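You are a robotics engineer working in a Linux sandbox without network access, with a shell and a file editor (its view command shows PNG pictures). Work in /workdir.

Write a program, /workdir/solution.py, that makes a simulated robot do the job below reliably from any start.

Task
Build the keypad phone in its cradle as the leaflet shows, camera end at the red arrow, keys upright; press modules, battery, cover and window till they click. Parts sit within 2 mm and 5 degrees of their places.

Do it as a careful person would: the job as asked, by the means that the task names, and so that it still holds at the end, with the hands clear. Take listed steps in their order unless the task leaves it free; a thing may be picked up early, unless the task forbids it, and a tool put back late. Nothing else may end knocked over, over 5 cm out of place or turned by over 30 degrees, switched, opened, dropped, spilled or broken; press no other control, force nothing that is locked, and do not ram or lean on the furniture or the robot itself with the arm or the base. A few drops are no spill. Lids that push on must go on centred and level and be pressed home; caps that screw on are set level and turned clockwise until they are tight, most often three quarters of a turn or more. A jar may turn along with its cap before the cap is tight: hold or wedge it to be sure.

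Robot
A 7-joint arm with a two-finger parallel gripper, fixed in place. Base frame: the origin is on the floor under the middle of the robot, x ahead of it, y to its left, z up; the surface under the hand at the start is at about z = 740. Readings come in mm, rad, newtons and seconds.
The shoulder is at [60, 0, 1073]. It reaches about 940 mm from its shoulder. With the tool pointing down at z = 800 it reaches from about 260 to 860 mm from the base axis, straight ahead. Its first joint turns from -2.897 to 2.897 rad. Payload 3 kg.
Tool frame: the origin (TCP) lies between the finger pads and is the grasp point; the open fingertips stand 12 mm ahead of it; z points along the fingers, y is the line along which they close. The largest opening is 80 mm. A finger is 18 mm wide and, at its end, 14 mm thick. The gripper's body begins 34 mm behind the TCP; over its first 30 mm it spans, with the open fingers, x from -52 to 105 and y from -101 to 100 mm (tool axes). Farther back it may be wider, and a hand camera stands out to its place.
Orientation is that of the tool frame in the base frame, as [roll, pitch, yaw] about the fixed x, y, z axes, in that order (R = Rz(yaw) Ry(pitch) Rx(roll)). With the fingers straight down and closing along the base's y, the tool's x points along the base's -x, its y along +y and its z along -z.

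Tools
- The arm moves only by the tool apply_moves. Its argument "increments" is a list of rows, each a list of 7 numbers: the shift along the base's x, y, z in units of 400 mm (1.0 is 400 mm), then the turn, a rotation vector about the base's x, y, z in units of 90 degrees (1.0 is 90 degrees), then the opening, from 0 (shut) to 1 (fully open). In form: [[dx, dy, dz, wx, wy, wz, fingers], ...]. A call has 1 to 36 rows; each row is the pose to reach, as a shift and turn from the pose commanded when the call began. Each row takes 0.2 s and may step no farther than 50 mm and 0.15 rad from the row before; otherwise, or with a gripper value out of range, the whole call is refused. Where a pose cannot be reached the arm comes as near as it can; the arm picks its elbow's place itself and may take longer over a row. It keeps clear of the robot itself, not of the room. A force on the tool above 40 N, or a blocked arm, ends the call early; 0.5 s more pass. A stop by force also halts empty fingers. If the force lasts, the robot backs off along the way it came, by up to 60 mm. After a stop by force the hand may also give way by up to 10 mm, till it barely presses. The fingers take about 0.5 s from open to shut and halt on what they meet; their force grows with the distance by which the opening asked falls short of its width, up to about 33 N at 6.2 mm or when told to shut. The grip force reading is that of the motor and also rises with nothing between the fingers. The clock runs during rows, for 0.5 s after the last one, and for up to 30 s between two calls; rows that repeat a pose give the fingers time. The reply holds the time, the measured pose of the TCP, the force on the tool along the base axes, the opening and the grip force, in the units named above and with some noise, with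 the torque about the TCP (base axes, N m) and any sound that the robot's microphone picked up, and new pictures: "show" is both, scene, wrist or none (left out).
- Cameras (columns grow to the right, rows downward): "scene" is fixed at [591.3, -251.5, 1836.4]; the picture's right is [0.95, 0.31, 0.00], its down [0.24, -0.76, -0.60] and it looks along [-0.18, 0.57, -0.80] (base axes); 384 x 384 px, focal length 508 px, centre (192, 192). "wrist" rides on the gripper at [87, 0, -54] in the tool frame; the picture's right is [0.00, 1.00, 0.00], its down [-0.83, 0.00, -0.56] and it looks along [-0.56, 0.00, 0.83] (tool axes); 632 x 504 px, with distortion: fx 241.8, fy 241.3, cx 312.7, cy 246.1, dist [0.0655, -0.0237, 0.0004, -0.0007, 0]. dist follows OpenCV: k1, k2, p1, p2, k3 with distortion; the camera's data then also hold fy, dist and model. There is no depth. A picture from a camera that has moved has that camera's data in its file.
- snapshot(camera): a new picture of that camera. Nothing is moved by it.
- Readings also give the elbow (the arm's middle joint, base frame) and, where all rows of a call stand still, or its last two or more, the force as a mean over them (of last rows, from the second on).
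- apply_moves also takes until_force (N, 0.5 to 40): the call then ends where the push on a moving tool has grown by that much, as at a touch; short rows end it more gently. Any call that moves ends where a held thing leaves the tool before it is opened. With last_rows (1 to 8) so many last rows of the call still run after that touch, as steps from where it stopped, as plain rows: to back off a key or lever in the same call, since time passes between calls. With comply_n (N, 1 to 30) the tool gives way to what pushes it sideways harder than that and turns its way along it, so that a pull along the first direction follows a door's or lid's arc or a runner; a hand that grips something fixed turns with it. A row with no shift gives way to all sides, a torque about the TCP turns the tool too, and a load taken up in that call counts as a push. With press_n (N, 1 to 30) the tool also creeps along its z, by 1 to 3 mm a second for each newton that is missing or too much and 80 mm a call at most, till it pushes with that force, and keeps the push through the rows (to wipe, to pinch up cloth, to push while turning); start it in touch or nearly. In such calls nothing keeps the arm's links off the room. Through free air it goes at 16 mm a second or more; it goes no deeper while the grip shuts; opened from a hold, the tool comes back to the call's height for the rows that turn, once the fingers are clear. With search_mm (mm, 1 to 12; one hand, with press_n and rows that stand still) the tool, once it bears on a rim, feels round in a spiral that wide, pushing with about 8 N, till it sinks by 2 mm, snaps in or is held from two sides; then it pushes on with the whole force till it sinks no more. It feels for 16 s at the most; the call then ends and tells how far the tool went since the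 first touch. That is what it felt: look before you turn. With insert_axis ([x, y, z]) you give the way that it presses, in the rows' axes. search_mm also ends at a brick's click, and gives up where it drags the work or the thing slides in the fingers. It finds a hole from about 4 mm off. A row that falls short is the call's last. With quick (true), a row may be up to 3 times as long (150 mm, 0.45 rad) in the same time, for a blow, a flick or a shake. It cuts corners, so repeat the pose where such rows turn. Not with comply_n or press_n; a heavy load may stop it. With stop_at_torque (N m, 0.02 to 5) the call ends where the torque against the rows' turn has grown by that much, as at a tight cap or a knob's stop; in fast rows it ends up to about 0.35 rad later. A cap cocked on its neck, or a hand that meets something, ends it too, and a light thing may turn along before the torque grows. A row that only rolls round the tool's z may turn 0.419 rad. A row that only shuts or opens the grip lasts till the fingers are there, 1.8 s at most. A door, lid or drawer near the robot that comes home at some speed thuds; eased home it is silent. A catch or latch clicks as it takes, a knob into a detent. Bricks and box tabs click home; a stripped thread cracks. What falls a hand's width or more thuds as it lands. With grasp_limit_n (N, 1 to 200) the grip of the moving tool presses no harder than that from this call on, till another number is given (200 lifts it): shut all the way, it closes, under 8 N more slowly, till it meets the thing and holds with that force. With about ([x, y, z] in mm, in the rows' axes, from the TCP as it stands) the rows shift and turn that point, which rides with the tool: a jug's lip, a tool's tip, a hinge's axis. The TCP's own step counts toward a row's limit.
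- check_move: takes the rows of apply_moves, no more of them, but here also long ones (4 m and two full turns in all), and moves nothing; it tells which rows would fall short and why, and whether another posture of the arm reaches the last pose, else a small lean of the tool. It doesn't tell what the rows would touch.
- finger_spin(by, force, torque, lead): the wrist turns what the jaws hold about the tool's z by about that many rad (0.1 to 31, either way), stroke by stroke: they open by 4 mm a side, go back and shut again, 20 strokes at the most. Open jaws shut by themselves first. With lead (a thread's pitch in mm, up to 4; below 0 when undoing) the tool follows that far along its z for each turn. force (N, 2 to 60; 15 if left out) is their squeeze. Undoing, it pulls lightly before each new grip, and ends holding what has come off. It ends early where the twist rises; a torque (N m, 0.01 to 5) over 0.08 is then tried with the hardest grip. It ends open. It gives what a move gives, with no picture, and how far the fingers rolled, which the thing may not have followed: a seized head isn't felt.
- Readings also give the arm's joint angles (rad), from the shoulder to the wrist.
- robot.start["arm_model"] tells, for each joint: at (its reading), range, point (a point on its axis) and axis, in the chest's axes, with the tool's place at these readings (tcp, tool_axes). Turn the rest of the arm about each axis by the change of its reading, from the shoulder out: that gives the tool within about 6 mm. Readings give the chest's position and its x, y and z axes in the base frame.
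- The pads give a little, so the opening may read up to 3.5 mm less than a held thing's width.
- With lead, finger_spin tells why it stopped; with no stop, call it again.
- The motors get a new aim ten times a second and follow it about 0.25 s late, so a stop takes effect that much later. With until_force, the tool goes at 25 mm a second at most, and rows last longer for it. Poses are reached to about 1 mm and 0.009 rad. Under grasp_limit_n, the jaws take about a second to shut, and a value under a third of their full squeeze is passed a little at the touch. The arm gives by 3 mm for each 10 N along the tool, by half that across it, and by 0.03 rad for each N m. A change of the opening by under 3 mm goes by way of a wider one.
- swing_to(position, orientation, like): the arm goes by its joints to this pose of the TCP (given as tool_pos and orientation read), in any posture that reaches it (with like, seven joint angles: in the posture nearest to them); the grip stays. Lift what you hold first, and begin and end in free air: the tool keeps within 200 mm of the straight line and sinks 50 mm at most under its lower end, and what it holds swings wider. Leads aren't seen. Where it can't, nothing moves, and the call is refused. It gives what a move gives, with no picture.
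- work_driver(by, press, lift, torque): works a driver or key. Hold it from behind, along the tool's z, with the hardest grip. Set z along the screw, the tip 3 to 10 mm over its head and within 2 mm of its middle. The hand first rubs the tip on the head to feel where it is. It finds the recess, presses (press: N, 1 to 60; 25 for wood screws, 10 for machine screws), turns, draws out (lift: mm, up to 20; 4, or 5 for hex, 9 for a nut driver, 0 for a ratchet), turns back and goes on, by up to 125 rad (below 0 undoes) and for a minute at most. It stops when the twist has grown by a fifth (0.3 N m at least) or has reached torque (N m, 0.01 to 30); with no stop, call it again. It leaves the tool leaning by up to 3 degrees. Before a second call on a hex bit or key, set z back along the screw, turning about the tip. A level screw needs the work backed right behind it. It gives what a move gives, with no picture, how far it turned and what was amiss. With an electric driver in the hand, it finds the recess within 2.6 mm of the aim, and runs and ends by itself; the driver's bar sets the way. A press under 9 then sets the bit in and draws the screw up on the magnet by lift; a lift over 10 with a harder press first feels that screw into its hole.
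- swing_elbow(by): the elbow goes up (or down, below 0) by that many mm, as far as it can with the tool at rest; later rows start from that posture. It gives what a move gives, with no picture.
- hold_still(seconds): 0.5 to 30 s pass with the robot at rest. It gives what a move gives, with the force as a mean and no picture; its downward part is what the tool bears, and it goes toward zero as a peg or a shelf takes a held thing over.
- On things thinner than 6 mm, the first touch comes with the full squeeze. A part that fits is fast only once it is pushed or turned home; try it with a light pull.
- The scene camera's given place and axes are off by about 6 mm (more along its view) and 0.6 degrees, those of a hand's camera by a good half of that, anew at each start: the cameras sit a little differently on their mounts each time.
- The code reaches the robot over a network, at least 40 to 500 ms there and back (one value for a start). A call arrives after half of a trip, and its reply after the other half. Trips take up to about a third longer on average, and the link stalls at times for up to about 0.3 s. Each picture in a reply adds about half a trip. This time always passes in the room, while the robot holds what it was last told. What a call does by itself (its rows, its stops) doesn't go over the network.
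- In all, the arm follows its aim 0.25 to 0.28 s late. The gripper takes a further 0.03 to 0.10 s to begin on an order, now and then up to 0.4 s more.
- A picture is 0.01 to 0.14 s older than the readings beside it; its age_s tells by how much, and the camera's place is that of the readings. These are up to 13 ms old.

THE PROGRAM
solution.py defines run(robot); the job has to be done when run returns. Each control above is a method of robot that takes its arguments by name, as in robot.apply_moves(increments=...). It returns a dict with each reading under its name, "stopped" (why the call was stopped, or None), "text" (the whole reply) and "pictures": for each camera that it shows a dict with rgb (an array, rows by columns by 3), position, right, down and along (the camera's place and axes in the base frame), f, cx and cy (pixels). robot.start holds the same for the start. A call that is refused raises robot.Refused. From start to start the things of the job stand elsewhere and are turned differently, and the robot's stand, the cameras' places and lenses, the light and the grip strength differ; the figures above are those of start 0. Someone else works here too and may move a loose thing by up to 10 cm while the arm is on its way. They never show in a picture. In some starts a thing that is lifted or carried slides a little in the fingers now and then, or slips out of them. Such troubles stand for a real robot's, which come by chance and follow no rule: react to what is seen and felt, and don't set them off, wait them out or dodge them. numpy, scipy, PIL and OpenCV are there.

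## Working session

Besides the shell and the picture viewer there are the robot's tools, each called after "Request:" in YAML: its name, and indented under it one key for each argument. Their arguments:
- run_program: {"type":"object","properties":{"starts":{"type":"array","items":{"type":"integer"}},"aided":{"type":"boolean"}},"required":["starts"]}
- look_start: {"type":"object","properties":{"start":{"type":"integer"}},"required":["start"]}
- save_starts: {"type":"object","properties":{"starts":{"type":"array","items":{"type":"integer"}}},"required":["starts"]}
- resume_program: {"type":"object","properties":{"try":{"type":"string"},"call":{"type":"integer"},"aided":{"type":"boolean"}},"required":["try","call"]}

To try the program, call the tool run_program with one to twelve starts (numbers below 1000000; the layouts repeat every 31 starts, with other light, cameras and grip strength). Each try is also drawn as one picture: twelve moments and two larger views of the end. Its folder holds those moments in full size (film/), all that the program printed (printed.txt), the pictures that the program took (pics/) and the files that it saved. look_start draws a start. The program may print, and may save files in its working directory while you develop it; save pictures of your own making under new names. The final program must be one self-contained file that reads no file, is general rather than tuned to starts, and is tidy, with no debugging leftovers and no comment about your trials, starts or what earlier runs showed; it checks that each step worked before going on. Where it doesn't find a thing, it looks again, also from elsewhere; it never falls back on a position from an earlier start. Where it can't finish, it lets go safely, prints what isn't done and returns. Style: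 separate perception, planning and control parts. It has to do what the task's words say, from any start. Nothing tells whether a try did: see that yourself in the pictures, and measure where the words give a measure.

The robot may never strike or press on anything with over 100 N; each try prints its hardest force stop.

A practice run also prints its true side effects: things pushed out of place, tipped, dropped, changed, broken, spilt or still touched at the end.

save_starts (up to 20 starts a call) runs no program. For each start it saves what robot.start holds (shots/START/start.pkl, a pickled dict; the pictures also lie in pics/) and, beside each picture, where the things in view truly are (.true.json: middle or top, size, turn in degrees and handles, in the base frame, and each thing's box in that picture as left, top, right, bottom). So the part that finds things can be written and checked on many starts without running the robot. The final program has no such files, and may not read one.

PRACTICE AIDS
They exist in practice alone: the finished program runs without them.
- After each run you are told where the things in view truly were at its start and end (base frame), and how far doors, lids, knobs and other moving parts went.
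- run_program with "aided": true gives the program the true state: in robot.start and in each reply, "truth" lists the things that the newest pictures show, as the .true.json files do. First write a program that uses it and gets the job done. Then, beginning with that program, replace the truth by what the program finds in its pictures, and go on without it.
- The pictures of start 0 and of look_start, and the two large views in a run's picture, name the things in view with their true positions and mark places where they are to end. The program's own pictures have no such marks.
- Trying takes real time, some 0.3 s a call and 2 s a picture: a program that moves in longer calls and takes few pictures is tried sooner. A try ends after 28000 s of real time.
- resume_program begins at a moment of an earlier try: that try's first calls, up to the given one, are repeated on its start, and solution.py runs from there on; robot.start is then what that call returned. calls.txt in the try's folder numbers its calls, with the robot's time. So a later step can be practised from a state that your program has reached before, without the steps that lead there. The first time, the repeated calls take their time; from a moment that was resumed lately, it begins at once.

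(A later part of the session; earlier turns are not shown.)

```bash
cd /workdir; cat src/c_perception.py
```

```text
# ======================================================================================
# Perception
# ======================================================================================

# Where the hand camera is said to sit in the tool frame; its true seat is calibrated at each start.
CAMERA_SEAT = frame((86.6, 0, -53.65), [[0, -0.82688, -0.56238], [1, 0, 0], [0, -0.56238, 0.82688]])
TIP = 12.0                  # the fingertips stand this far ahead of the TCP
FINGER_WIDTH, FINGER_THICKNESS = 18.0, 14.0


def finger_boxes(tool, gap, margin=0.0):
    """The two fingertips and the shanks behind them."""
    boxes = []
    for side in (0, np.pi):
        pose = tool @ level((0, 0, 0), side)
        half, inner = FINGER_WIDTH / 2 + margin, gap / 2
        boxes.append(Box(pose, (-half, inner - margin, -7), (half, inner + FINGER_THICKNESS + margin, TIP + margin)))
        boxes.append(Box(pose, (-half - 2, inner + 5, -22), (half + 2, inner + 25, -5)))
        boxes.append(Box(pose, (-half - 3, inner + 12, -40), (half + 3, inner + 29, -22)))
    return boxes


class Mount:
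    """How the hand camera sits off its given place, and the colour of the light."""

    def __init__(self):
        self.error = np.eye(4)
        self.tint = np.ones(3)


class View:
    """A picture of the hand camera with all that is needed to project into it."""

    def __init__(self, picture, gap, mount):
        self.rgb, self.gap, self.mount = picture["rgb"], gap, mount
        self.fine = self.rgb.astype(np.uint16) * 256
        self.white = float(np.percentile(self.rgb[:320:4, ::4, 1], 75))
        axes = np.column_stack([picture[k] for k in ("right", "down", "along")])
        self.given = frame(picture["position"], Rotation.from_matrix(axes).as_matrix())
        self.tool = self.given @ inverse(CAMERA_SEAT)
        self.focal = np.array([picture["f"], picture.get("fy", picture["f"])])
        self.centre = np.array([picture["cx"], picture["cy"]])
        self.distortion = picture.get("dist", np.zeros(5))
        self.blockers = finger_boxes(self.tool, gap, 0.7) + [Box(self.tool, (-55, -105, -64), (45, 105, -35))]

    @property
    def camera(self):
        return self.given @ self.mount.error

    def project(self, points):
        p = carry(inverse(self.camera), points)
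        depth = np.maximum(p[..., 2], 1e-3)
        x, y = np.clip(p[..., 0] / depth, -1.6, 1.6), np.clip(p[..., 1] / depth, -1.3, 1.3)
        k1, k2, p1, p2, k3 = self.distortion
        r2 = x * x + y * y
        k = 1 + r2 * (k1 + r2 * (k2 + r2 * k3))
        bent = np.stack([x * k + 2 * p1 * x * y + p2 * (r2 + 2 * x * x),
                         y * k + p1 * (r2 + 2 * y * y) + 2 * p2 * x * y], -1)
        return bent * self.focal + self.centre

    def sees(self, points, blockers=()):
        pixels = self.project(points)
        rows, columns = self.rgb.shape[:2]
        seen = ((pixels > 3) & (pixels < (columns - 4, rows - 45))).all(-1)
        eye = self.camera[:3, 3]
        for box in [*self.blockers, *blockers]:
            seen &= ~hidden_by(box, eye, points)
        return seen

    def faces(self, pose):
        """Whether the camera looks onto the upper side of something at this pose, and not just along it."""
        ray = self.camera[:3, 3] - pose[:3, 3]
        return ray @ pose[:3, 2] > 0.3 * np.linalg.norm(ray)

    def sample(self, pixels, blur=0.0):
        """White-balanced colours at these pixels (an array of rows by columns by 2)."""
        pixels = pixels.astype(np.float32)
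        image = cv2.GaussianBlur(self.fine, (0, 0), min(blur, 6)) if blur > 0.4 else self.fine
        colours = cv2.remap(image, pixels[..., 0], pixels[..., 1], cv2.INTER_CUBIC, borderMode=cv2.BORDER_REPLICATE)
        return colours / (256 * self.mount.tint).astype(np.float32)


# A thing whose pose is being fitted.  prior and spread: where it is expected, and how surely
# (shifts and turns in its own axes).
class Body:
    def __init__(self, shape, pose, spread, prior=None):
        self.shape, self.pose = shape, pose
        self.prior = pose if prior is None else prior
        self.spread = np.array(spread, float)
        self.match = self.rating = 0.0


FLAT = (10, 10, 0.002, 2e-5, 2e-5, 0.3)
LYING = (10, 10, 6, 0.02, 0.02, 0.3)
LOOSE = (10, 10, 6, 0.15, 0.15, 0.3)
STEADY = (3, 3, 0.5, 0.03, 0.03, 0.1)
Edges = namedtuple("Edges", "index points across target weight expected response")


def find_edges(view, body, reach, blockers=()):
    """Looks up to `reach` pixels to either side of each of the body's visible edge points."""
    shape, pose = body.shape, body.pose
    eye = carry(inverse(pose), view.camera[:3, 3])
    wall_seen = np.sum((eye - shape.points) * shape.normals, 1) * shape.steps > 0
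    foot = shape.points - np.abs(shape.steps)[:, None] * UP - 0.2 * (shape.steps < 0)[:, None] * shape.normals
    tangent = np.cross(UP, shape.normals)
    top_px = view.project(carry(pose, shape.points))
    along = view.project(carry(pose, shape.points + 0.1 * tangent)) - top_px
    along /= np.maximum(np.linalg.norm(along, axis=1), 1e-9)[:, None]
    across = np.c_[along[:, 1], -along[:, 0]]
    outward = view.project(carry(pose, shape.points + 0.1 * shape.normals)) - top_px
    across *= np.sign(np.sum(across * outward, 1))[:, None]
    wall_px = np.abs(np.sum((view.project(carry(pose, foot)) - top_px) * across, 1))

    # A coloured wall ends at its foot; a grey one gives two edges, of use only where they coincide.
    by_hue = (np.abs(shape.contrasts.sum(1)) < 0.1) & shape.contrasts.any(1)
    points = np.where((wall_seen & by_hue)[:, None], foot, shape.points)
    slim = wall_seen & ~by_hue & (wall_px < 0.8)
    points = np.where(slim[:, None], (foot + shape.points) / 2, points)
    usable = (~wall_seen | by_hue | slim) & view.faces(pose)
    just_outside = points + 0.3 * (shape.steps > 0)[:, None] * shape.normals
    usable &= view.sees(carry(pose, just_outside), [*blockers, *(Box(pose, *block) for block in shape.blocks)])
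    index = np.flatnonzero(usable)
    points, across, along = points[index], across[index], along[index]
    if not len(index):
        return Edges(index, points, across, np.zeros(0), np.zeros(0), 0, None)

    pixels = view.project(carry(pose, points))
    steps = np.arange(-reach - 1, reach + 1.01, 0.25)
    line = pixels[:, None] + steps[None, :, None] * across[:, None]
    profile = view.sample(np.concatenate([line - along[:, None], line, line + along[:, None]]))
    profile = profile.reshape(3, len(index), -1, 3).mean(0)
    fall = (profile[:, :-6] - profile[:, 6:]) / (profile.mean((1, 2))[:, None, None] + 40)
    contrasts = shape.contrasts[index]
    response = np.where(contrasts.any(1)[:, None], np.einsum("nsc,nc->ns", fall, contrasts),
                        np.linalg.norm(fall, axis=2))
    middle, places = response[:, 1:-1], steps[4:-4]
    peaks = (middle >= response[:, :-2]) & (middle > response[:, 2:]) & (middle > 0.035)
    rating = np.where(peaks, middle * np.exp(-0.5 * (places / (0.6 * reach)) ** 2), 0)
    best, rows = rating.argmax(1), np.arange(len(index))
    before, peak, after = (response[rows, best + k] for k in range(3))
    place = places[best] + 0.125 * (before - after) / np.minimum(before - 2 * peak + after, -1e-9)
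    weight = np.where(peaks[rows, best], np.minimum(peak / 0.2, 1) ** 2, 0)
    target = np.sum(pixels * across, 1) + np.where(weight > 0, place, 0)
    return Edges(index, points, across, target, weight, len(index), middle)


def edge_errors(view, body, edges):
    """Distances in pixels from the model's edges to those found, and how they change with each point's place."""
    world = carry(body.pose, edges.points)
    moved = view.project(world[None] + 0.01 * np.vstack([np.zeros(3), np.eye(3)])[:, None])
    values = np.sum(moved * edges.across, 2)
    return values[0] - edges.target, (values[1:] - values[0]).T / 0.01, world


def vote(body, views, shift, turn, blockers=()):
    """Moves the body by up to `shift` (x, y, z) and `turn` to where most of its edges find a strong response."""
    lever = np.hypot(*body.shape.size[:2]) / 2
    limits = np.array([*shift, turn * lever])
    axes = [np.linspace(-limit, limit, 2 * int(min(np.ceil(limit / 0.5), 8)) + 1) for limit in limits]
    trials = np.stack(np.meshgrid(*axes), -1).reshape(-1, 4).astype(np.float32)
    score = np.zeros(len(trials))
    for view in views:
        reach = np.ceil(np.linalg.norm(limits) * view.focal[0] / np.linalg.norm(view.camera[:3, 3] - body.pose[:3, 3]))
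        edges = find_edges(view, body, reach + 1, blockers)
        if edges.expected:
            _, slope, world = edge_errors(view, body, edges)
            swing = np.cross(world - body.pose[:3, 3], slope) @ body.pose[:3, 2] / lever
            middle = edges.response.shape[1] // 2
            strength = np.sqrt(np.clip(edges.response, 0, 0.5))
            for rates, profile in zip(np.c_[slope @ body.pose[:3, :3], swing], strength):
                score += profile[np.clip(4 * trials @ rates + middle + 0.5, 0, 2 * middle).astype(int)]
    best = trials[np.argmax(score - 1e-3 * np.linalg.norm(trials, axis=1))]
    body.pose = body.pose @ level(best[:3], best[3] / lever)
    return body


def fit(bodies, views, reaches=(5, 3, 2, 1.5), blockers=(), calibrate=False):
    """Moves the bodies (and, to calibrate, the camera on its mount) till their edges lie on those in the views."""
    mount, size = views[0].mount, 6 * len(bodies) + 6
    mount_spread = np.array([6, 6, 10, 0.012, 0.012, 0.012]) if calibrate else np.full(6, 1e-9)
    for reach in reaches:
        found = [(i, view, find_edges(view, body, reach, blockers)) for i, body in enumerate(bodies) for view in views]
        found = [item for item in found if item[2].expected]
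        for _ in range(3):
            normal, gradient = np.zeros((size, size)), np.zeros(size)
            for i, view, edges in found:
                body, camera = bodies[i], view.camera
                error, slope, world = edge_errors(view, body, edges)
                jacobian = np.hstack([
                    slope @ body.pose[:3, :3], np.cross(world - body.pose[:3, 3], slope) @ body.pose[:3, :3],
                    -slope @ camera[:3, :3], -np.cross(world - camera[:3, 3], slope) @ camera[:3, :3]])
                weight = edges.weight / (1 + (error / (0.25 * reach)) ** 2) / 0.7 ** 2
                slots = np.r_[6 * i:6 * i + 6, size - 6:size]
                normal[np.ix_(slots, slots)] += jacobian.T @ (weight[:, None] * jacobian)
                gradient[slots] += jacobian.T @ (weight * error)
            spread = np.concatenate([body.spread for body in bodies] + [mount_spread])
            drift = np.concatenate([offset(body.pose, body.prior) for body in bodies]
                                   + [offset(mount.error, np.eye(4)) * calibrate])
            step = -np.linalg.solve(normal + np.diag(spread ** -2.0), gradient + drift / spread ** 2)
            for i, body in enumerate(bodies):
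                body.pose = body.pose @ frame(step[6 * i:6 * i + 3], step[6 * i + 3:6 * i + 6])
            if calibrate:
                mount.error = mount.error @ frame(step[-6:-3], step[-3:])
    for i, body in enumerate(bodies):
        mine = [(view, edges) for k, view, edges in found if k == i]
        hits = sum(np.sum((np.abs(edge_errors(view, body, edges)[0]) < 0.7) & (edges.weight > 0))
                   for view, edges in mine)
        body.match = hits / max(sum(edges.expected for _, edges in mine), 0.15 * len(body.shape.points))
    return bodies
```

```bash
cd /workdir; cat src/d_search.py
```

```text
def grid_points(pose, half_width, half_length, scale):
    """A raster of points in the pose's xy plane, `scale` to the mm; columns run along x and rows along y."""
    x, y = (np.arange(-int(half * scale), int(half * scale) + 1) / scale for half in (half_width, half_length))
    return pose[:3, 3] + x[None, :, None] * pose[:3, 0] + y[:, None, None] * pose[:3, 1]


def tones(colours, dark):
    """Brightness and two hues, on a log scale so that the strength of the light only shifts the first."""
    r, g, b = np.moveaxis(np.log(np.maximum(colours, 0) + dark), -1, 0)
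    return np.array([(r + g + b) / 3, 0.9 * (r - b), 1.2 * (g - (r + b) / 2)], np.float32)


def top_view(view, points, scale):
    """The tones that a view shows on a raster of points, and which of the points it sees."""
    distance = np.linalg.norm(points[len(points) // 2, points.shape[1] // 2] - view.camera[:3, 3])
    colours = view.sample(view.project(points), blur=0.6 * view.focal[0] / distance / scale)
    seen = view.sees(points[::3, ::3]).repeat(3, 0).repeat(3, 1)[:len(points), :points.shape[1]]
    return tones(colours, 0.07 * view.white), seen


@lru_cache(maxsize=100)
def painting(shape, scale):
    """The shape's colours from above, and how much brightness and hue count at each point."""
    half = shape.size[:2] / 2 + max(3.5, 1.5 / scale)
    points = grid_points(np.eye(4), *(half + 1 / scale), 4 * scale)[..., :2]
    layers = np.zeros((*points.shape[:2], 5), np.float32)
    layers[..., :3], layers[..., 3] = shape.surround[0], shape.surround[1] * (np.abs(points) < half).all(-1)
    for face in shape.faces:
        beyond = np.abs(points - (face.x, face.y)) - (face.width / 2, face.length / 2) + face.radius
        inside = np.linalg.norm(np.maximum(beyond, 0), axis=-1) <= face.radius
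        layers[inside] = (*face.colour, 1, 1) if face.colour else (0.9, 0.9, 0.9, 0.2, 0)
    for (x, y), letter in shape.legend:
        ink = np.zeros(layers.shape[:2], np.uint8)
        font = cv2.FONT_HERSHEY_SIMPLEX, scale
        width, height = cv2.getTextSize(letter, *font, 1)[0]
        corner = (np.array([x, y]) - points[0, 0]) * 4 * scale - (width / 2, height / 2)
        cv2.putText(ink, letter, corner.round().astype(int).tolist(), *font, 1, round(3 * scale), bottomLeftOrigin=True)
        layers[ink > 0, :3] = BLACK
    return cv2.GaussianBlur(layers, (0, 0), 3)


def template(shape, yaw, scale):
    """The painting turned by yaw: its tones, and the weights of brightness and hue."""
    layers, turn = painting(shape, scale), level((0, 0, 0), yaw)[:2, :2]
    middle = (np.array(layers.shape[1::-1]) - 1) / 2
    half = (np.abs(turn) @ middle / 4).astype(int)
    layers = cv2.warpAffine(layers, np.c_[turn / 4, half - turn @ middle / 4], tuple((2 * half + 1).tolist()))
    look, light, hue = tones(layers[..., :3], 0.1), layers[..., 3].copy(), layers[..., 4].copy()
    look[0] -= np.average(look[0], weights=light)
    return look, light, hue


def slide(image, kernel):
    sums = cv2.matchTemplate(image, kernel, cv2.TM_CCORR)
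    return np.pad(sums, [(n // 2, n // 2) for n in kernel.shape])


def search(view, shape, centre, radius, yaws=None, scale=None, count=3, slope=(0, 0, 0)):
    """The best places for a shape within the radius of the centre, as (score, pose); it lies level or at the slope.

    The score is 1 for a perfect likeness and 0 where bare ground explains the picture as well."""
    scale = scale or shape.scale
    if yaws is None:
        steps = int(np.clip(max(shape.size) * scale, 16, 48)) // 4 * 4
        yaws = np.arange(steps // shape.symmetry) * 2 * np.pi / steps
    plane = frame(centre + shape.face_z * UP, slope)
    ray = plane[:3, 3] - view.camera[:3, 3]
    margin = np.hypot(*shape.size[:2]) / 2 + 5 / scale + 5
    reach = radius * np.linalg.norm(ray) / max(-ray @ plane[:3, 2], 0.4 * np.linalg.norm(ray)) + margin
    points = grid_points(plane, reach, reach, scale)
    points -= (points[..., 2:] - plane[2, 3]) * ray / ray[2]
    (bright, *hues), seen = top_view(view, points, scale)
    if not seen.any():
        return []
    bright = np.where(seen, bright - np.median(bright[seen]), np.float32(0))
    vivid = sum(hue * hue for hue in hues)
    best, turned = np.zeros(seen.shape, np.float32), np.zeros(seen.shape)
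    for yaw in yaws:
        look, light, inside = template(shape, yaw, scale)
        ring = np.clip(light - inside, 0, 0.2)
        ground = [slide(hue, ring) / ring.sum() for hue in hues]
        energy = (slide(bright * bright, light) - slide(bright, light) ** 2 / light.sum() + np.sum(light * look[0] ** 2)
                  + slide(vivid, inside + ring) - ring.sum() * sum(g * g for g in ground) + np.sum(inside * look[1:] ** 2))
        shared = slide(bright, light * look[0]) + sum(slide(hue, inside * own) for hue, own in zip(hues, look[1:]))
        explained = sum(g * (slide(hue, inside) + np.sum(inside * own) - g * inside.sum())
                        for g, hue, own in zip(ground, hues, look[1:]))
        score = 1 - (energy - 2 * shared) / (energy - 2 * np.maximum(explained, 0))
        turned[score > best] = yaw
        best = np.maximum(best, score)
    best[~seen | (np.linalg.norm(points[..., :2] - centre[:2], axis=-1) > radius)] = 0
    if not best.any():
        return []
    cells = np.argwhere((best > 0.5 * best.max()) & (best == cv2.dilate(best, np.ones((7, 7)))))
    cells = sorted(map(tuple, cells), key=lambda cell: -best[cell])[:count]
    return [(float(best[cell]), frame(points[cell], slope) @ level(-shape.face_z * UP, turned[cell])) for cell in cells]


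def search_anywhere(view, shape, *where, **how):
    """Like search, for light and for dark ground."""
    found = search(view, shape, *where, **how) + search(view, on_dark(shape), *where, **how)
    return sorted(found, key=lambda guess: -guess[0])


def right_way_round(views, shape, pose):
    """How well the views agree with what tells the shape's two ends apart, from -1 to 1."""
    look, _, weight = template(shape, 0.0, shape.scale)
    model = (look - look[:, ::-1, ::-1]) * weight * weight[::-1, ::-1]
    half = (np.array(weight.shape[::-1]) // 2 + 0.5) / shape.scale
    points = grid_points(pose @ frame(shape.face_z * UP), *half, shape.scale)
    shared, size = 0.0, 1e-9
    for view in (view for view in views if view.faces(pose)):
        picture, seen = top_view(view, points, shape.scale)
        both = seen & seen[::-1, ::-1]
        shared += np.sum((picture - picture[:, ::-1, ::-1]) * model * both)
        size += np.sum(model ** 2 * both)
    return float(np.clip(shared / size, -1, 1))


def slid_pose(shape, held, before, after):
    """The pose in the tool frame of a held part, from how its upper face has moved since an earlier view."""
    solid = painting(shape, shape.scale)[..., 4] > 0.5
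    face = (np.argwhere(solid)[:, ::-1] - np.array(solid.shape[::-1]) // 2) / (4 * shape.scale)
    face = np.c_[face, np.full(len(face), shape.face_z)]
    face = face[before.sees(carry(before.tool @ held, face))]
    face = face[np.random.default_rng(0).permutation(len(face))[:1000]]
    if len(face) < 20:
        return held
    lever, pivot = max(shape.size) / 2, frame((0, 0, TIP - 2))
    shifts = np.linspace(-7.5, 7.5, 51)
    poses = [held] + [pivot @ frame((along, 0, 0), (0, swing / lever, 0)) @ inverse(pivot) @ held
                      for along, swing in product(shifts, shifts[1::2] if lever > 20 else [0])]
    pixels = before.project(carry_all(before.tool @ np.array(poses), face))
    change = (tones(after.sample(pixels, 0.6), 0.07 * after.white)
              - tones(before.sample(pixels[:1], 0.6), 0.07 * before.white))
    # The light falls differently once the hand has turned, so an even rise across the face doesn't count.
    change[0] -= change[0] @ np.linalg.pinv(face).T @ face.T
    change[1:] -= np.median(change[1:], axis=2, keepdims=True) / 2
    costs = np.minimum(np.linalg.norm(change, axis=0), 0.5).mean(1)
    return poses[costs.argmin()] if costs.min() < 0.88 * costs[0] else held


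def candidates(view, shape, centre, radius, spread, count=5):
    """Places where the view may show the shape, each fitted to the edges there and rated from 0 to 1."""
    bodies = []
    for _, pose in search(view, shape, centre, radius, count=count):
        yaws = yaw_of(pose) + np.linspace(-1, 1, 5) * min(0.2, 3 / shape.scale / max(shape.size))
        for score, pose in search(view, shape, pose[:3, 3], 2 / shape.scale, yaws, 1.6 * shape.scale, count=1):
            body, = fit([Body(shape, pose, spread)], [view], (3, 2, 1.5))
            body.rating = np.sqrt(score * body.match)
            bodies.append(body)
    return sorted(bodies, key=lambda body: -body.rating)


SLOPES = [deg(tilt) * heading(2 * np.pi * k / count) for tilt, count in ((28, 6), (52, 10)) for k in range(count)]


def guesses(view, shape, centre, radius):
    """Rough poses in which the view may show a part that has fallen: level, leaning or tumbled; as (score, pose)."""
    rises = [np.linalg.norm(slope) * shape.size[0] for slope in SLOPES]
    leaning = [(score * np.sqrt(pose[2, 2]), pose) for slope, rise in zip(SLOPES, rises) if rise < 45
               for score, pose in search(view, shape, centre + 0.3 * rise * UP, radius, count=1, slope=slope)]
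    plain = [found for blank in blanks(shape) for found in search_anywhere(view, blank, centre, radius, count=1)]
    return search_anywhere(view, shape, centre, radius, count=2) + sorted(leaning, key=lambda guess: -guess[0])[:4] + plain


def grouped(found, shape):
    """The poses of the guesses in groups that lie at one place, the likeliest first."""
    groups = []
    for _, pose in sorted(found, key=lambda guess: -guess[0]):
        group = next((group for group in groups if apart(group[0], pose) < 6 + max(shape.size) / 4), None)
        if group:
            group.append(pose)
        else:
            groups.append([pose])
    return groups


def blurred(view, near, by):
    """The white-balanced picture, blurred by so many mm at the distance of a point."""
    pixels = by * view.focal[0] / np.linalg.norm(view.camera[:3, 3] - near)
    return cv2.GaussianBlur(view.rgb / view.mount.tint.astype(np.float32), (0, 0), pixels)


def colours_at(picture, pixels):
    return cv2.remap(picture, pixels.astype(np.float32), None, cv2.INTER_LINEAR, borderMode=cv2.BORDER_REPLICATE)


def edginess(views, shape, near, width):
    """A function that rates many poses at once, by the contrast over `width` to either side of the shape's edges."""
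    some = np.random.default_rng(0).permutation(len(shape.points))[:200]
    points, normals, contrasts = shape.points[some], shape.normals[some], shape.contrasts[some].astype(np.float32)
    pairs, signed = np.vstack([points - width * normals, points + width * normals]), contrasts.any(1)
    rays = [view.camera[:3, 3] - near for view in views]
    pictures = [blurred(view, near, 0.7 * width) for view in views]

    def rate(poses):
        total = 0
        for view, ray, picture in zip(views, rays, pictures):
            inner, outer = np.split(colours_at(picture, view.project(carry_all(poses, pairs))), 2, 1)
            fall = (inner - outer) / ((inner + outer).mean(-1, keepdims=True) / 2 + 40)
            response = np.where(signed, np.sum(fall * contrasts, -1), np.linalg.norm(fall, axis=-1))
            total = total + (np.tanh(response / 0.3) @ np.where(signed, 1, 0.4)) * (poses[:, :3, 2] @ ray > 0)
        return total
    return rate


@lru_cache(maxsize=10)
def skin(shape):
    """A small part as a box about its middle: points on its faces with their normals and colours,
    and points on its edges with the sum of the normals of the two faces that meet there."""
    half, mark = shape.size / 2, shape.faces[1]
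    points = np.stack(np.meshgrid(*(np.linspace(-h, h, int(2.2 * np.sqrt(h)) + 3) for h in half)), -1).reshape(-1, 3)
    normals = np.sign(points) * (np.abs(points) > half - 1e-6)
    on_face, on_edge = (np.abs(normals).sum(1) == count for count in (1, 2))
    marked = (np.abs(points[:, :2]) <= (mark.width / 2, mark.length / 2)).all(1) & (points[:, 2] > 0)
    colours = np.where(marked[:, None], mark.colour, shape.faces[0].colour)
    return points[on_face], normals[on_face], colours[on_face], points[on_edge], normals[on_edge]


def solidity(views, shape, near, width):
    """A function that rates many poses of a small part at once, from 0 to 1: by its colours on the faces
    that each view would show, and by the contrast over `width` to either side of its outline."""
    points, normals, colours, edges, corners = skin(shape)
    pictures = [blurred(view, near, 0.4 * width) / view.white for view in views]

    def rate(poses):
        poses, alike, distinct = poses @ frame(shape.size[2] / 2 * UP), 0, 0
        for view, picture in zip(views, pictures):
            rays = unit(np.einsum("pi,pij->pj", view.camera[:3, 3] - poses[:, :3, 3], poses[:, :3, :3]))
            across = np.cross(1 - np.abs(corners), rays[:, None])
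            across = width * unit(across * np.sum(across * corners, -1, keepdims=True))
            face, inner, outer = (colours_at(picture, view.project(carry_all(poses, some)))
                                  for some in (points, edges - across, edges + across))
            shaded = colours * np.clip(np.sum(face * colours, -1) / np.sum(colours ** 2, -1), 0.3, 1.4)[..., None]
            error = np.linalg.norm(face - shaded, axis=-1) / (np.linalg.norm(shaded, axis=-1) + 0.3)
            alike += np.average(np.exp(-(error / 0.17) ** 2), 1, np.maximum(rays @ normals.T, 0))
            contrast = np.linalg.norm(inner - outer, axis=-1) / ((inner + outer).mean(-1) / 2 + 0.2)
            distinct += np.average(np.tanh(contrast / 0.4), 1, np.sum(corners * rays[:, None] > 0, -1) == 1)
        return alike / len(views) * np.sqrt(distinct / len(views))
    return rate


def climb(rate, pose, pivot, spread, rounds=6, brood=100):
    """(rating, pose) at the best that a swarm of poses finds, drawn each round like the best of the round before."""
    chance, centre = np.random.default_rng(0), carry(pose, pivot)
    mean, scatter = np.zeros(6), np.diag(np.square(spread))
    for _ in range(rounds):
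        steps = np.vstack([mean, chance.multivariate_normal(mean, scatter, brood - 1, method="cholesky")])
        poses = np.tile(pose, (brood, 1, 1))
        poses[:, :3, :3] = Rotation.from_rotvec(steps[:, 3:]).as_matrix() @ pose[:3, :3]
        poses[:, :3, 3] = centre + steps[:, :3] - poses[:, :3, :3] @ pivot
        ratings = rate(poses)
        best = steps[np.argsort(-ratings)[:brood // 8]]
        scatter = 0.2 * scatter + 0.8 * (best - mean).T @ (best - mean) / len(best)
        mean = best.mean(0)
    return ratings.max(), poses[ratings.argmax()]


def pinpoint(shape, poses, views):
    """The body that best explains the edges in views from several sides, starting from rough poses."""
    near, pivot, spread = poses[0][:3, 3], shape.face_z * UP, np.array([2, 2, 7, 0.2, 0.2, 0.1])
    rough, fine = (edginess(views, shape, near, width) for width in (2, 0.8))
    best = sorted((climb(rough, pose, pivot, spread) for pose in poses), key=lambda found: -found[0])[:6]
    starts = [climb(fine, pose, pivot, spread / 2.5)[1] for _, pose in best] + [pose for pose in poses if tilt_of(pose) < 0.01]
    bodies = [Body(shape, pose, (5, 5, 5, 0.3, 0.3, 0.3)) for pose in starts]
    return max((fit([body], views, (3, 2, 1.5, 1.5))[0] for body in bodies), key=lambda body: body.match)
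```

```bash
cd /workdir; cat src/e_scene.py
```

```text
def light_tint(view):
    """The colour of the light, from the palest bright things in the picture."""
    pixels = view.rgb[:320:2, ::2].reshape(-1, 3).astype(float)
    pixels = pixels[(pixels[:, 1] > 0.75 * view.white) & (pixels.max(1) < 250)]
    warmth = pixels[:, 0] / (pixels[:, 2] + 1)
    pale = pixels[warmth <= np.percentile(warmth, 30)]
    return np.median(pale / pale.mean(1)[:, None], 0)


def find_cradle(view, table):
    """The cradle's pose, with y towards its red arrow, or None."""
    for body in candidates(view, CRADLE, np.r_[view.camera[:2, 3], table], 330, LYING, count=4):
        arrow = right_way_round([view], CRADLE, body.pose)
        if body.rating > 0.6 and abs(arrow) > 0.45:
            return body.pose @ level((0, 0, 0), np.pi * (arrow < 0))
    return None


def covers(shape, pose, points, margin=0.0):
    return (np.abs(carry(inverse(pose), points)[..., :2]) < shape.size[:2] / 2 + margin).all(-1)


def overlap(shape, pose, other, other_pose):
    """Whether the middle of either of two things lies within the outline of the other."""
    return covers(shape, pose, other_pose[:3, 3], 2) or covers(other, other_pose, pose[:3, 3], 2)


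def turned_like(shape, pose, model):
    """Of the poses in which a symmetric shape looks the same, that which is turned most like the model."""
    step = 2 * np.pi / shape.symmetry
    return pose @ level((0, 0, 0), step * np.round(wrap(yaw_of(model) - yaw_of(pose)) / step))


def corners_of(shape, pose):
    return box_corners(shape.box(pose))[::2]


def measure(shape, pose, views, blockers=(), shift=(4, 4, 0), spread=LOOSE):
    """The body near this pose that best explains the edges in the views."""
    body = vote(Body(shape, pose, spread), views, shift, min(0.2, 6 / max(shape.size)), blockers)
    return fit([body], views, (2, 1.5, 1.5), blockers)[0]


def recognise(shape, pose, view, relief, blockers):
    """The part in a close view, if it clearly lies flat where it was last known to; else None."""
    ground = relief.under(shape, pose)
    if tilt_of(pose) > 0.15 or abs(pose[2, 3] - ground) > 3:
        return None
    body = measure(shape, flattened(pose, ground), [view], blockers, spread=FLAT)
    sure = body.match > 0.75 and (not shape.legend or right_way_round([view], shape, body.pose) > 0.4)
    return body if sure else None


ROLLS = deg([(0, 0, 0), (90, 0, 0), (180, 0, 0), (-90, 0, 0)])
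UPENDINGS = deg([(0, 90, 0), (0, -90, 0), (0, 0, 90)])


def tumbled(shape, poses, views):
    """The body that best explains the views if a small part lies at about one of the poses, on any of its faces."""
    pivot, spread = shape.size[2] / 2 * UP, np.array([1.5, 1.5, 4, 0.3, 0.2, 0.15])
    rough, fine = (solidity(views, shape, poses[0][:3, 3], width) for width in (1.5, 0.7))

    def best(rate, poses, turns, *how):
        return max((climb(rate, pose @ frame(pivot, turn) @ frame(-pivot), pivot, *how) for pose in poses for turn in turns),
                   key=lambda found: found[0])

    _, pose = best(rough, poses, ROLLS[:2], spread, 4, 64)
    _, pose = best(fine, [pose], [*ROLLS, *UPENDINGS], spread / 2, 4, 64)
    rating, pose = best(fine, [pose], ROLLS, spread / 3, 5, 64)
    body = Body(shape, pose, (0.5, 0.5, 0.5, 0.1, 0.05, 0.05))
    body.rating = rating
    return fit([body], views, (2, 1.5))[0] if tilt_of(pose) < 0.5 else body


def examine(shape, poses, views, relief):
    """The part as it may lie at a place, however it has fallen, from close views of that place from several sides."""
    centre = np.r_[poses[0][:2, 3], max(np.median(relief.beneath(shape, poses[0])), relief.scene.table + 8)]
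    closer = [pose for _, pose in sorted(guesses(views[0], shape, centre, 18), key=lambda guess: -guess[0])]
    if shape.flank:
        body = tumbled(shape, poses[:2] + closer[:5], views)
        body.rating *= box_corners(shape.box(body.pose))[:, 2].min() > relief.beneath(shape, body.pose).min() - 3.6
        return body
    body = pinpoint(shape, poses + closer, views)
    if shape.legend:
        way = right_way_round(views, shape, body.pose)
        body.pose, body.match = body.pose @ level((0, 0, 0), np.pi * (way < 0)), body.match * min(0.5 + 1.5 * abs(way), 1)
    elif body.match < 0.8:
        body = pinpoint(shape, [body.pose, body.pose @ level((0, 0, 0), np.pi)], views)
    body.rating = body.match
    return body


def find_mats(points, pale, cell):
    """The two places in a raster where a parts board best covers what is pale (1) and has wood (-1) around it."""
    mats, (u, v) = [], np.moveaxis(grid_points(np.eye(4), 200, 200, 1 / cell)[..., :2], -1, 0)
    for _ in range(2):
        scores = []
        for yaw in deg(np.arange(-90, 90, 3)):
            c, s = np.cos(yaw), np.sin(yaw)
            beyond = np.maximum(np.abs(c * u + s * v) - MAT.size[0] / 2, np.abs(c * v - s * u) - MAT.size[1] / 2)
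            score = slide(pale, np.float32(np.select([beyond < 0, beyond < 12], [1, -1])))
            scores.append((score.max(), yaw, np.unravel_index(score.argmax(), score.shape)))
        _, yaw, best = max(scores)
        mats.append(level(points[best], bearing(points[0, 1] - points[0, 0]) + yaw))
        pale = np.where(covers(MAT, mats[-1], points), np.float32(-1), pale)
    return mats


class Scene:
    """What is known of the table: the poses of the cradle and the parts, and what else stands there."""

    FIELD = (560, 400)      # half the width and depth of the area around the cradle that is mapped
    CELL = 5.0              # of the rasters of the ground
    STAND = 14.0            # the height of the little stands on which parts are laid out

    def __init__(self, cradle):
        self.poses = {CRADLE: cradle}
        self.mats, self.stands = [], []
        self.wood = self.depth = self.clutter = None

    @property
    def table(self):
        return self.poses[CRADLE][2, 3]

    @property
    def facing(self):
        """The direction of the red arrow."""
        return yaw_of(self.poses[CRADLE]) + np.pi / 2

    def spot(self, across, ahead):
        return carry(self.poses[CRADLE], (across, ahead, 0))

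    def boxes(self, without=()):
        return [box for shape, pose in self.poses.items() if shape not in without for box in shape.boxes(pose)]

    def taken(self, shape, pose):
        """Whether something else is known to be at the place where the shape seems to be."""
        return self.depth[self.cells(pose[:3, 3], self.CELL)] > 40 or any(
            overlap(shape, pose, other, there) for other, there in self.poses.items() if other is not shape)

    def raster(self):
        """The points of the field, and how far each lies to the right of and behind the cradle."""
        flat = grid_points(np.eye(4), *self.FIELD, 1 / self.CELL)
        return carry(self.poses[CRADLE], flat), flat[..., 0], flat[..., 1]

    def cells(self, points, cell):
        """Row and column of the points in a raster of the field."""
        flat = carry(inverse(self.poses[CRADLE]), points)[..., :2] + self.FIELD
        return tuple(np.clip(flat[..., k] / cell + 0.5, 0, 2 * self.FIELD[k] / cell).astype(int) for k in (1, 0))

    def map_ground(self, views):
        """Notes where the bare wood shows, and where the parts boards lie."""
        points, _, behind = self.raster()
        looks, seen = map(np.array, zip(*(top_view(view, points, 1 / self.CELL) for view in views)))
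        hues = np.moveaxis(looks[:, 1:], 1, -1)
        wood_hue = np.median(hues[seen & (hues[..., 0] > 0.3)], 0)
        self.wood = (seen & (np.linalg.norm(hues - wood_hue, axis=-1) < 0.5 * wood_hue[0])).any(0)
        self.mats = find_mats(points, np.float32(np.where(self.wood, -1, seen.any(0) & (behind < 160))), self.CELL)
        self.map_clutter()

    def map_clutter(self):
        """Takes all that is neither bare nor known for something that rises from the table: steeply, except
        for the leaflet, which leans back behind the cradle."""
        points, beside, behind = self.raster()
        free = self.wood | (behind < -150)
        for shape, pose in [*self.poses.items(), *((MAT, mat) for mat in self.mats)]:
            free |= covers(shape, pose, points, 12)
        labels = cv2.connectedComponents(cv2.morphologyEx(np.uint8(free), cv2.MORPH_CLOSE, np.ones((5, 5))))[1]
        blocked = labels != labels[self.cells(self.spot(0, 0), self.CELL)]
        self.depth = cv2.distanceTransform(np.uint8(blocked), cv2.DIST_L2, 5) * self.CELL
        leaning = 1.4 * self.CELL * np.cumsum(blocked & (behind > 0), 0) * blocked
        heights = np.where((np.abs(beside) < 300) & (behind > 0), leaning, 4 * self.depth)
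        self.clutter = np.minimum(cv2.dilate(np.float32(heights), np.ones((3, 7))), 300)

    def identify(self, shapes, sights):
        """Looks for the shapes in the sights (view, middle, radius) and notes where they are, the surest first."""
        found, sure = [], set()
        for view, middle, radius in sights:
            for shape in (shape for shape in shapes if shape not in sure):
                low = shape in (SHELL, COVER)
                bodies = candidates(view, shape, np.r_[middle[:2], self.table + (4 if low else self.STAND)],
                                    radius, LOOSE if low else LYING, count=3)
                found += bodies
                sure |= {shape for body in bodies if body.rating > 0.72}
            if len(sure) == len(shapes):
                break
        noted = []
        for alone, body in product((True, False), sorted(found, key=lambda body: -body.rating)):
            if body.shape not in self.poses and (
                    body.rating > 0.4 and not self.taken(body.shape, body.pose) if alone else body.rating > 0.65):
                body.pose = self.poses[body.shape] = turned_like(body.shape, body.pose, self.poses[CRADLE])
                noted.append(body)
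        return noted

    def calibrate(self, parts, far_views, near_views):
        """Fits the camera's seat together with all things, and notes the stands on which the parts lie."""
        bodies = [Body(shape, flattened(pose, self.table), FLAT)
                  for shape, pose in [(CRADLE, self.poses[CRADLE]), *((MAT, mat) for mat in self.mats)]]
        for part in parts:
            standing = part.shape not in (SHELL, COVER) and part.pose[2, 3] > self.table + self.STAND / 4
            bodies.append(Body(part.shape, flattened(part.pose, self.table + self.STAND), (10, 10, 1, 0.002, 0.002, 0.3))
                          if standing else Body(part.shape, part.pose, LOOSE))
        fit(bodies, far_views, (5, 3, 2), calibrate=True)
        covering = [body.shape.box(body.pose) for body in bodies if body.shape in (SHELL, COVER)]
        for view in near_views:
            view.blockers += covering
        fit(bodies, far_views + near_views, (5, 3, 2, 1.5), calibrate=True)
        self.mats = [body.pose for body in bodies if body.shape is MAT]
        for body in bodies:
            if body.shape is not MAT:
                self.poses[body.shape] = body.pose
            self.note_stand(body.shape, body.pose)
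        self.map_clutter()

    def note_stand(self, shape, pose):
        """A part that lies level at the height of a stand shows that there is one."""
        if abs(pose[2, 3] - self.table - self.STAND) < 2.5 and tilt_of(pose) < 0.07:
            half = 0.4 * shape.size[:2]
            self.stands.append(Box(flattened(pose, self.table), (*-half, 0), (*half, self.STAND)))

    def note(self, shape, pose):
        """Notes where a part has been found again; one that is all but level is taken to lie flat on what is under it."""
        if tilt_of(pose) < (0.14 if shape.flank else 0.035):
            if Relief(self).under(shape, pose) < pose[2, 3] - 4:
                self.note_stand(shape, flattened(pose, pose[2, 3]))
            ground = Relief(self).under(shape, pose)
            pose = flattened(pose, ground if abs(pose[2, 3] - ground) < 1.5 else pose[2, 3])
        self.poses[shape] = pose


class Relief:
    """The height of the known things at each place on the table."""

    def __init__(self, scene, without=()):
        self.scene = scene
        self.heights = np.full(2 * np.array(scene.FIELD[::-1]) + 1, scene.table, np.float32)
        boxes = [MAT.box(mat) for mat in scene.mats] + scene.stands + scene.boxes(without)
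        for corners in sorted(map(box_corners, boxes), key=lambda corners: corners[:, 2].max()):
            hull = cv2.convexHull(np.column_stack(scene.cells(corners, 1)[::-1]).astype(np.int32))
            cv2.fillConvexPoly(self.heights, hull, float(corners[:, 2].max()))

    def at(self, points):
        return self.heights[self.scene.cells(points, 1)]

    def beneath(self, shape, pose):
        return self.at(grid_points(pose, *(shape.size[:2] / 2 - 2), 0.5))

    def under(self, shape, pose):
        """The height of what would bear the shape."""
        return float(self.beneath(shape, pose).max())

    def clearance(self, points):
        """By how much the points pass over the known things, and over the clutter."""
        clutter = self.scene.table + self.scene.clutter[self.scene.cells(points, self.scene.CELL)]
        return (points[..., 2] - self.at(points)).min(), (points[..., 2] - clutter).min()
```

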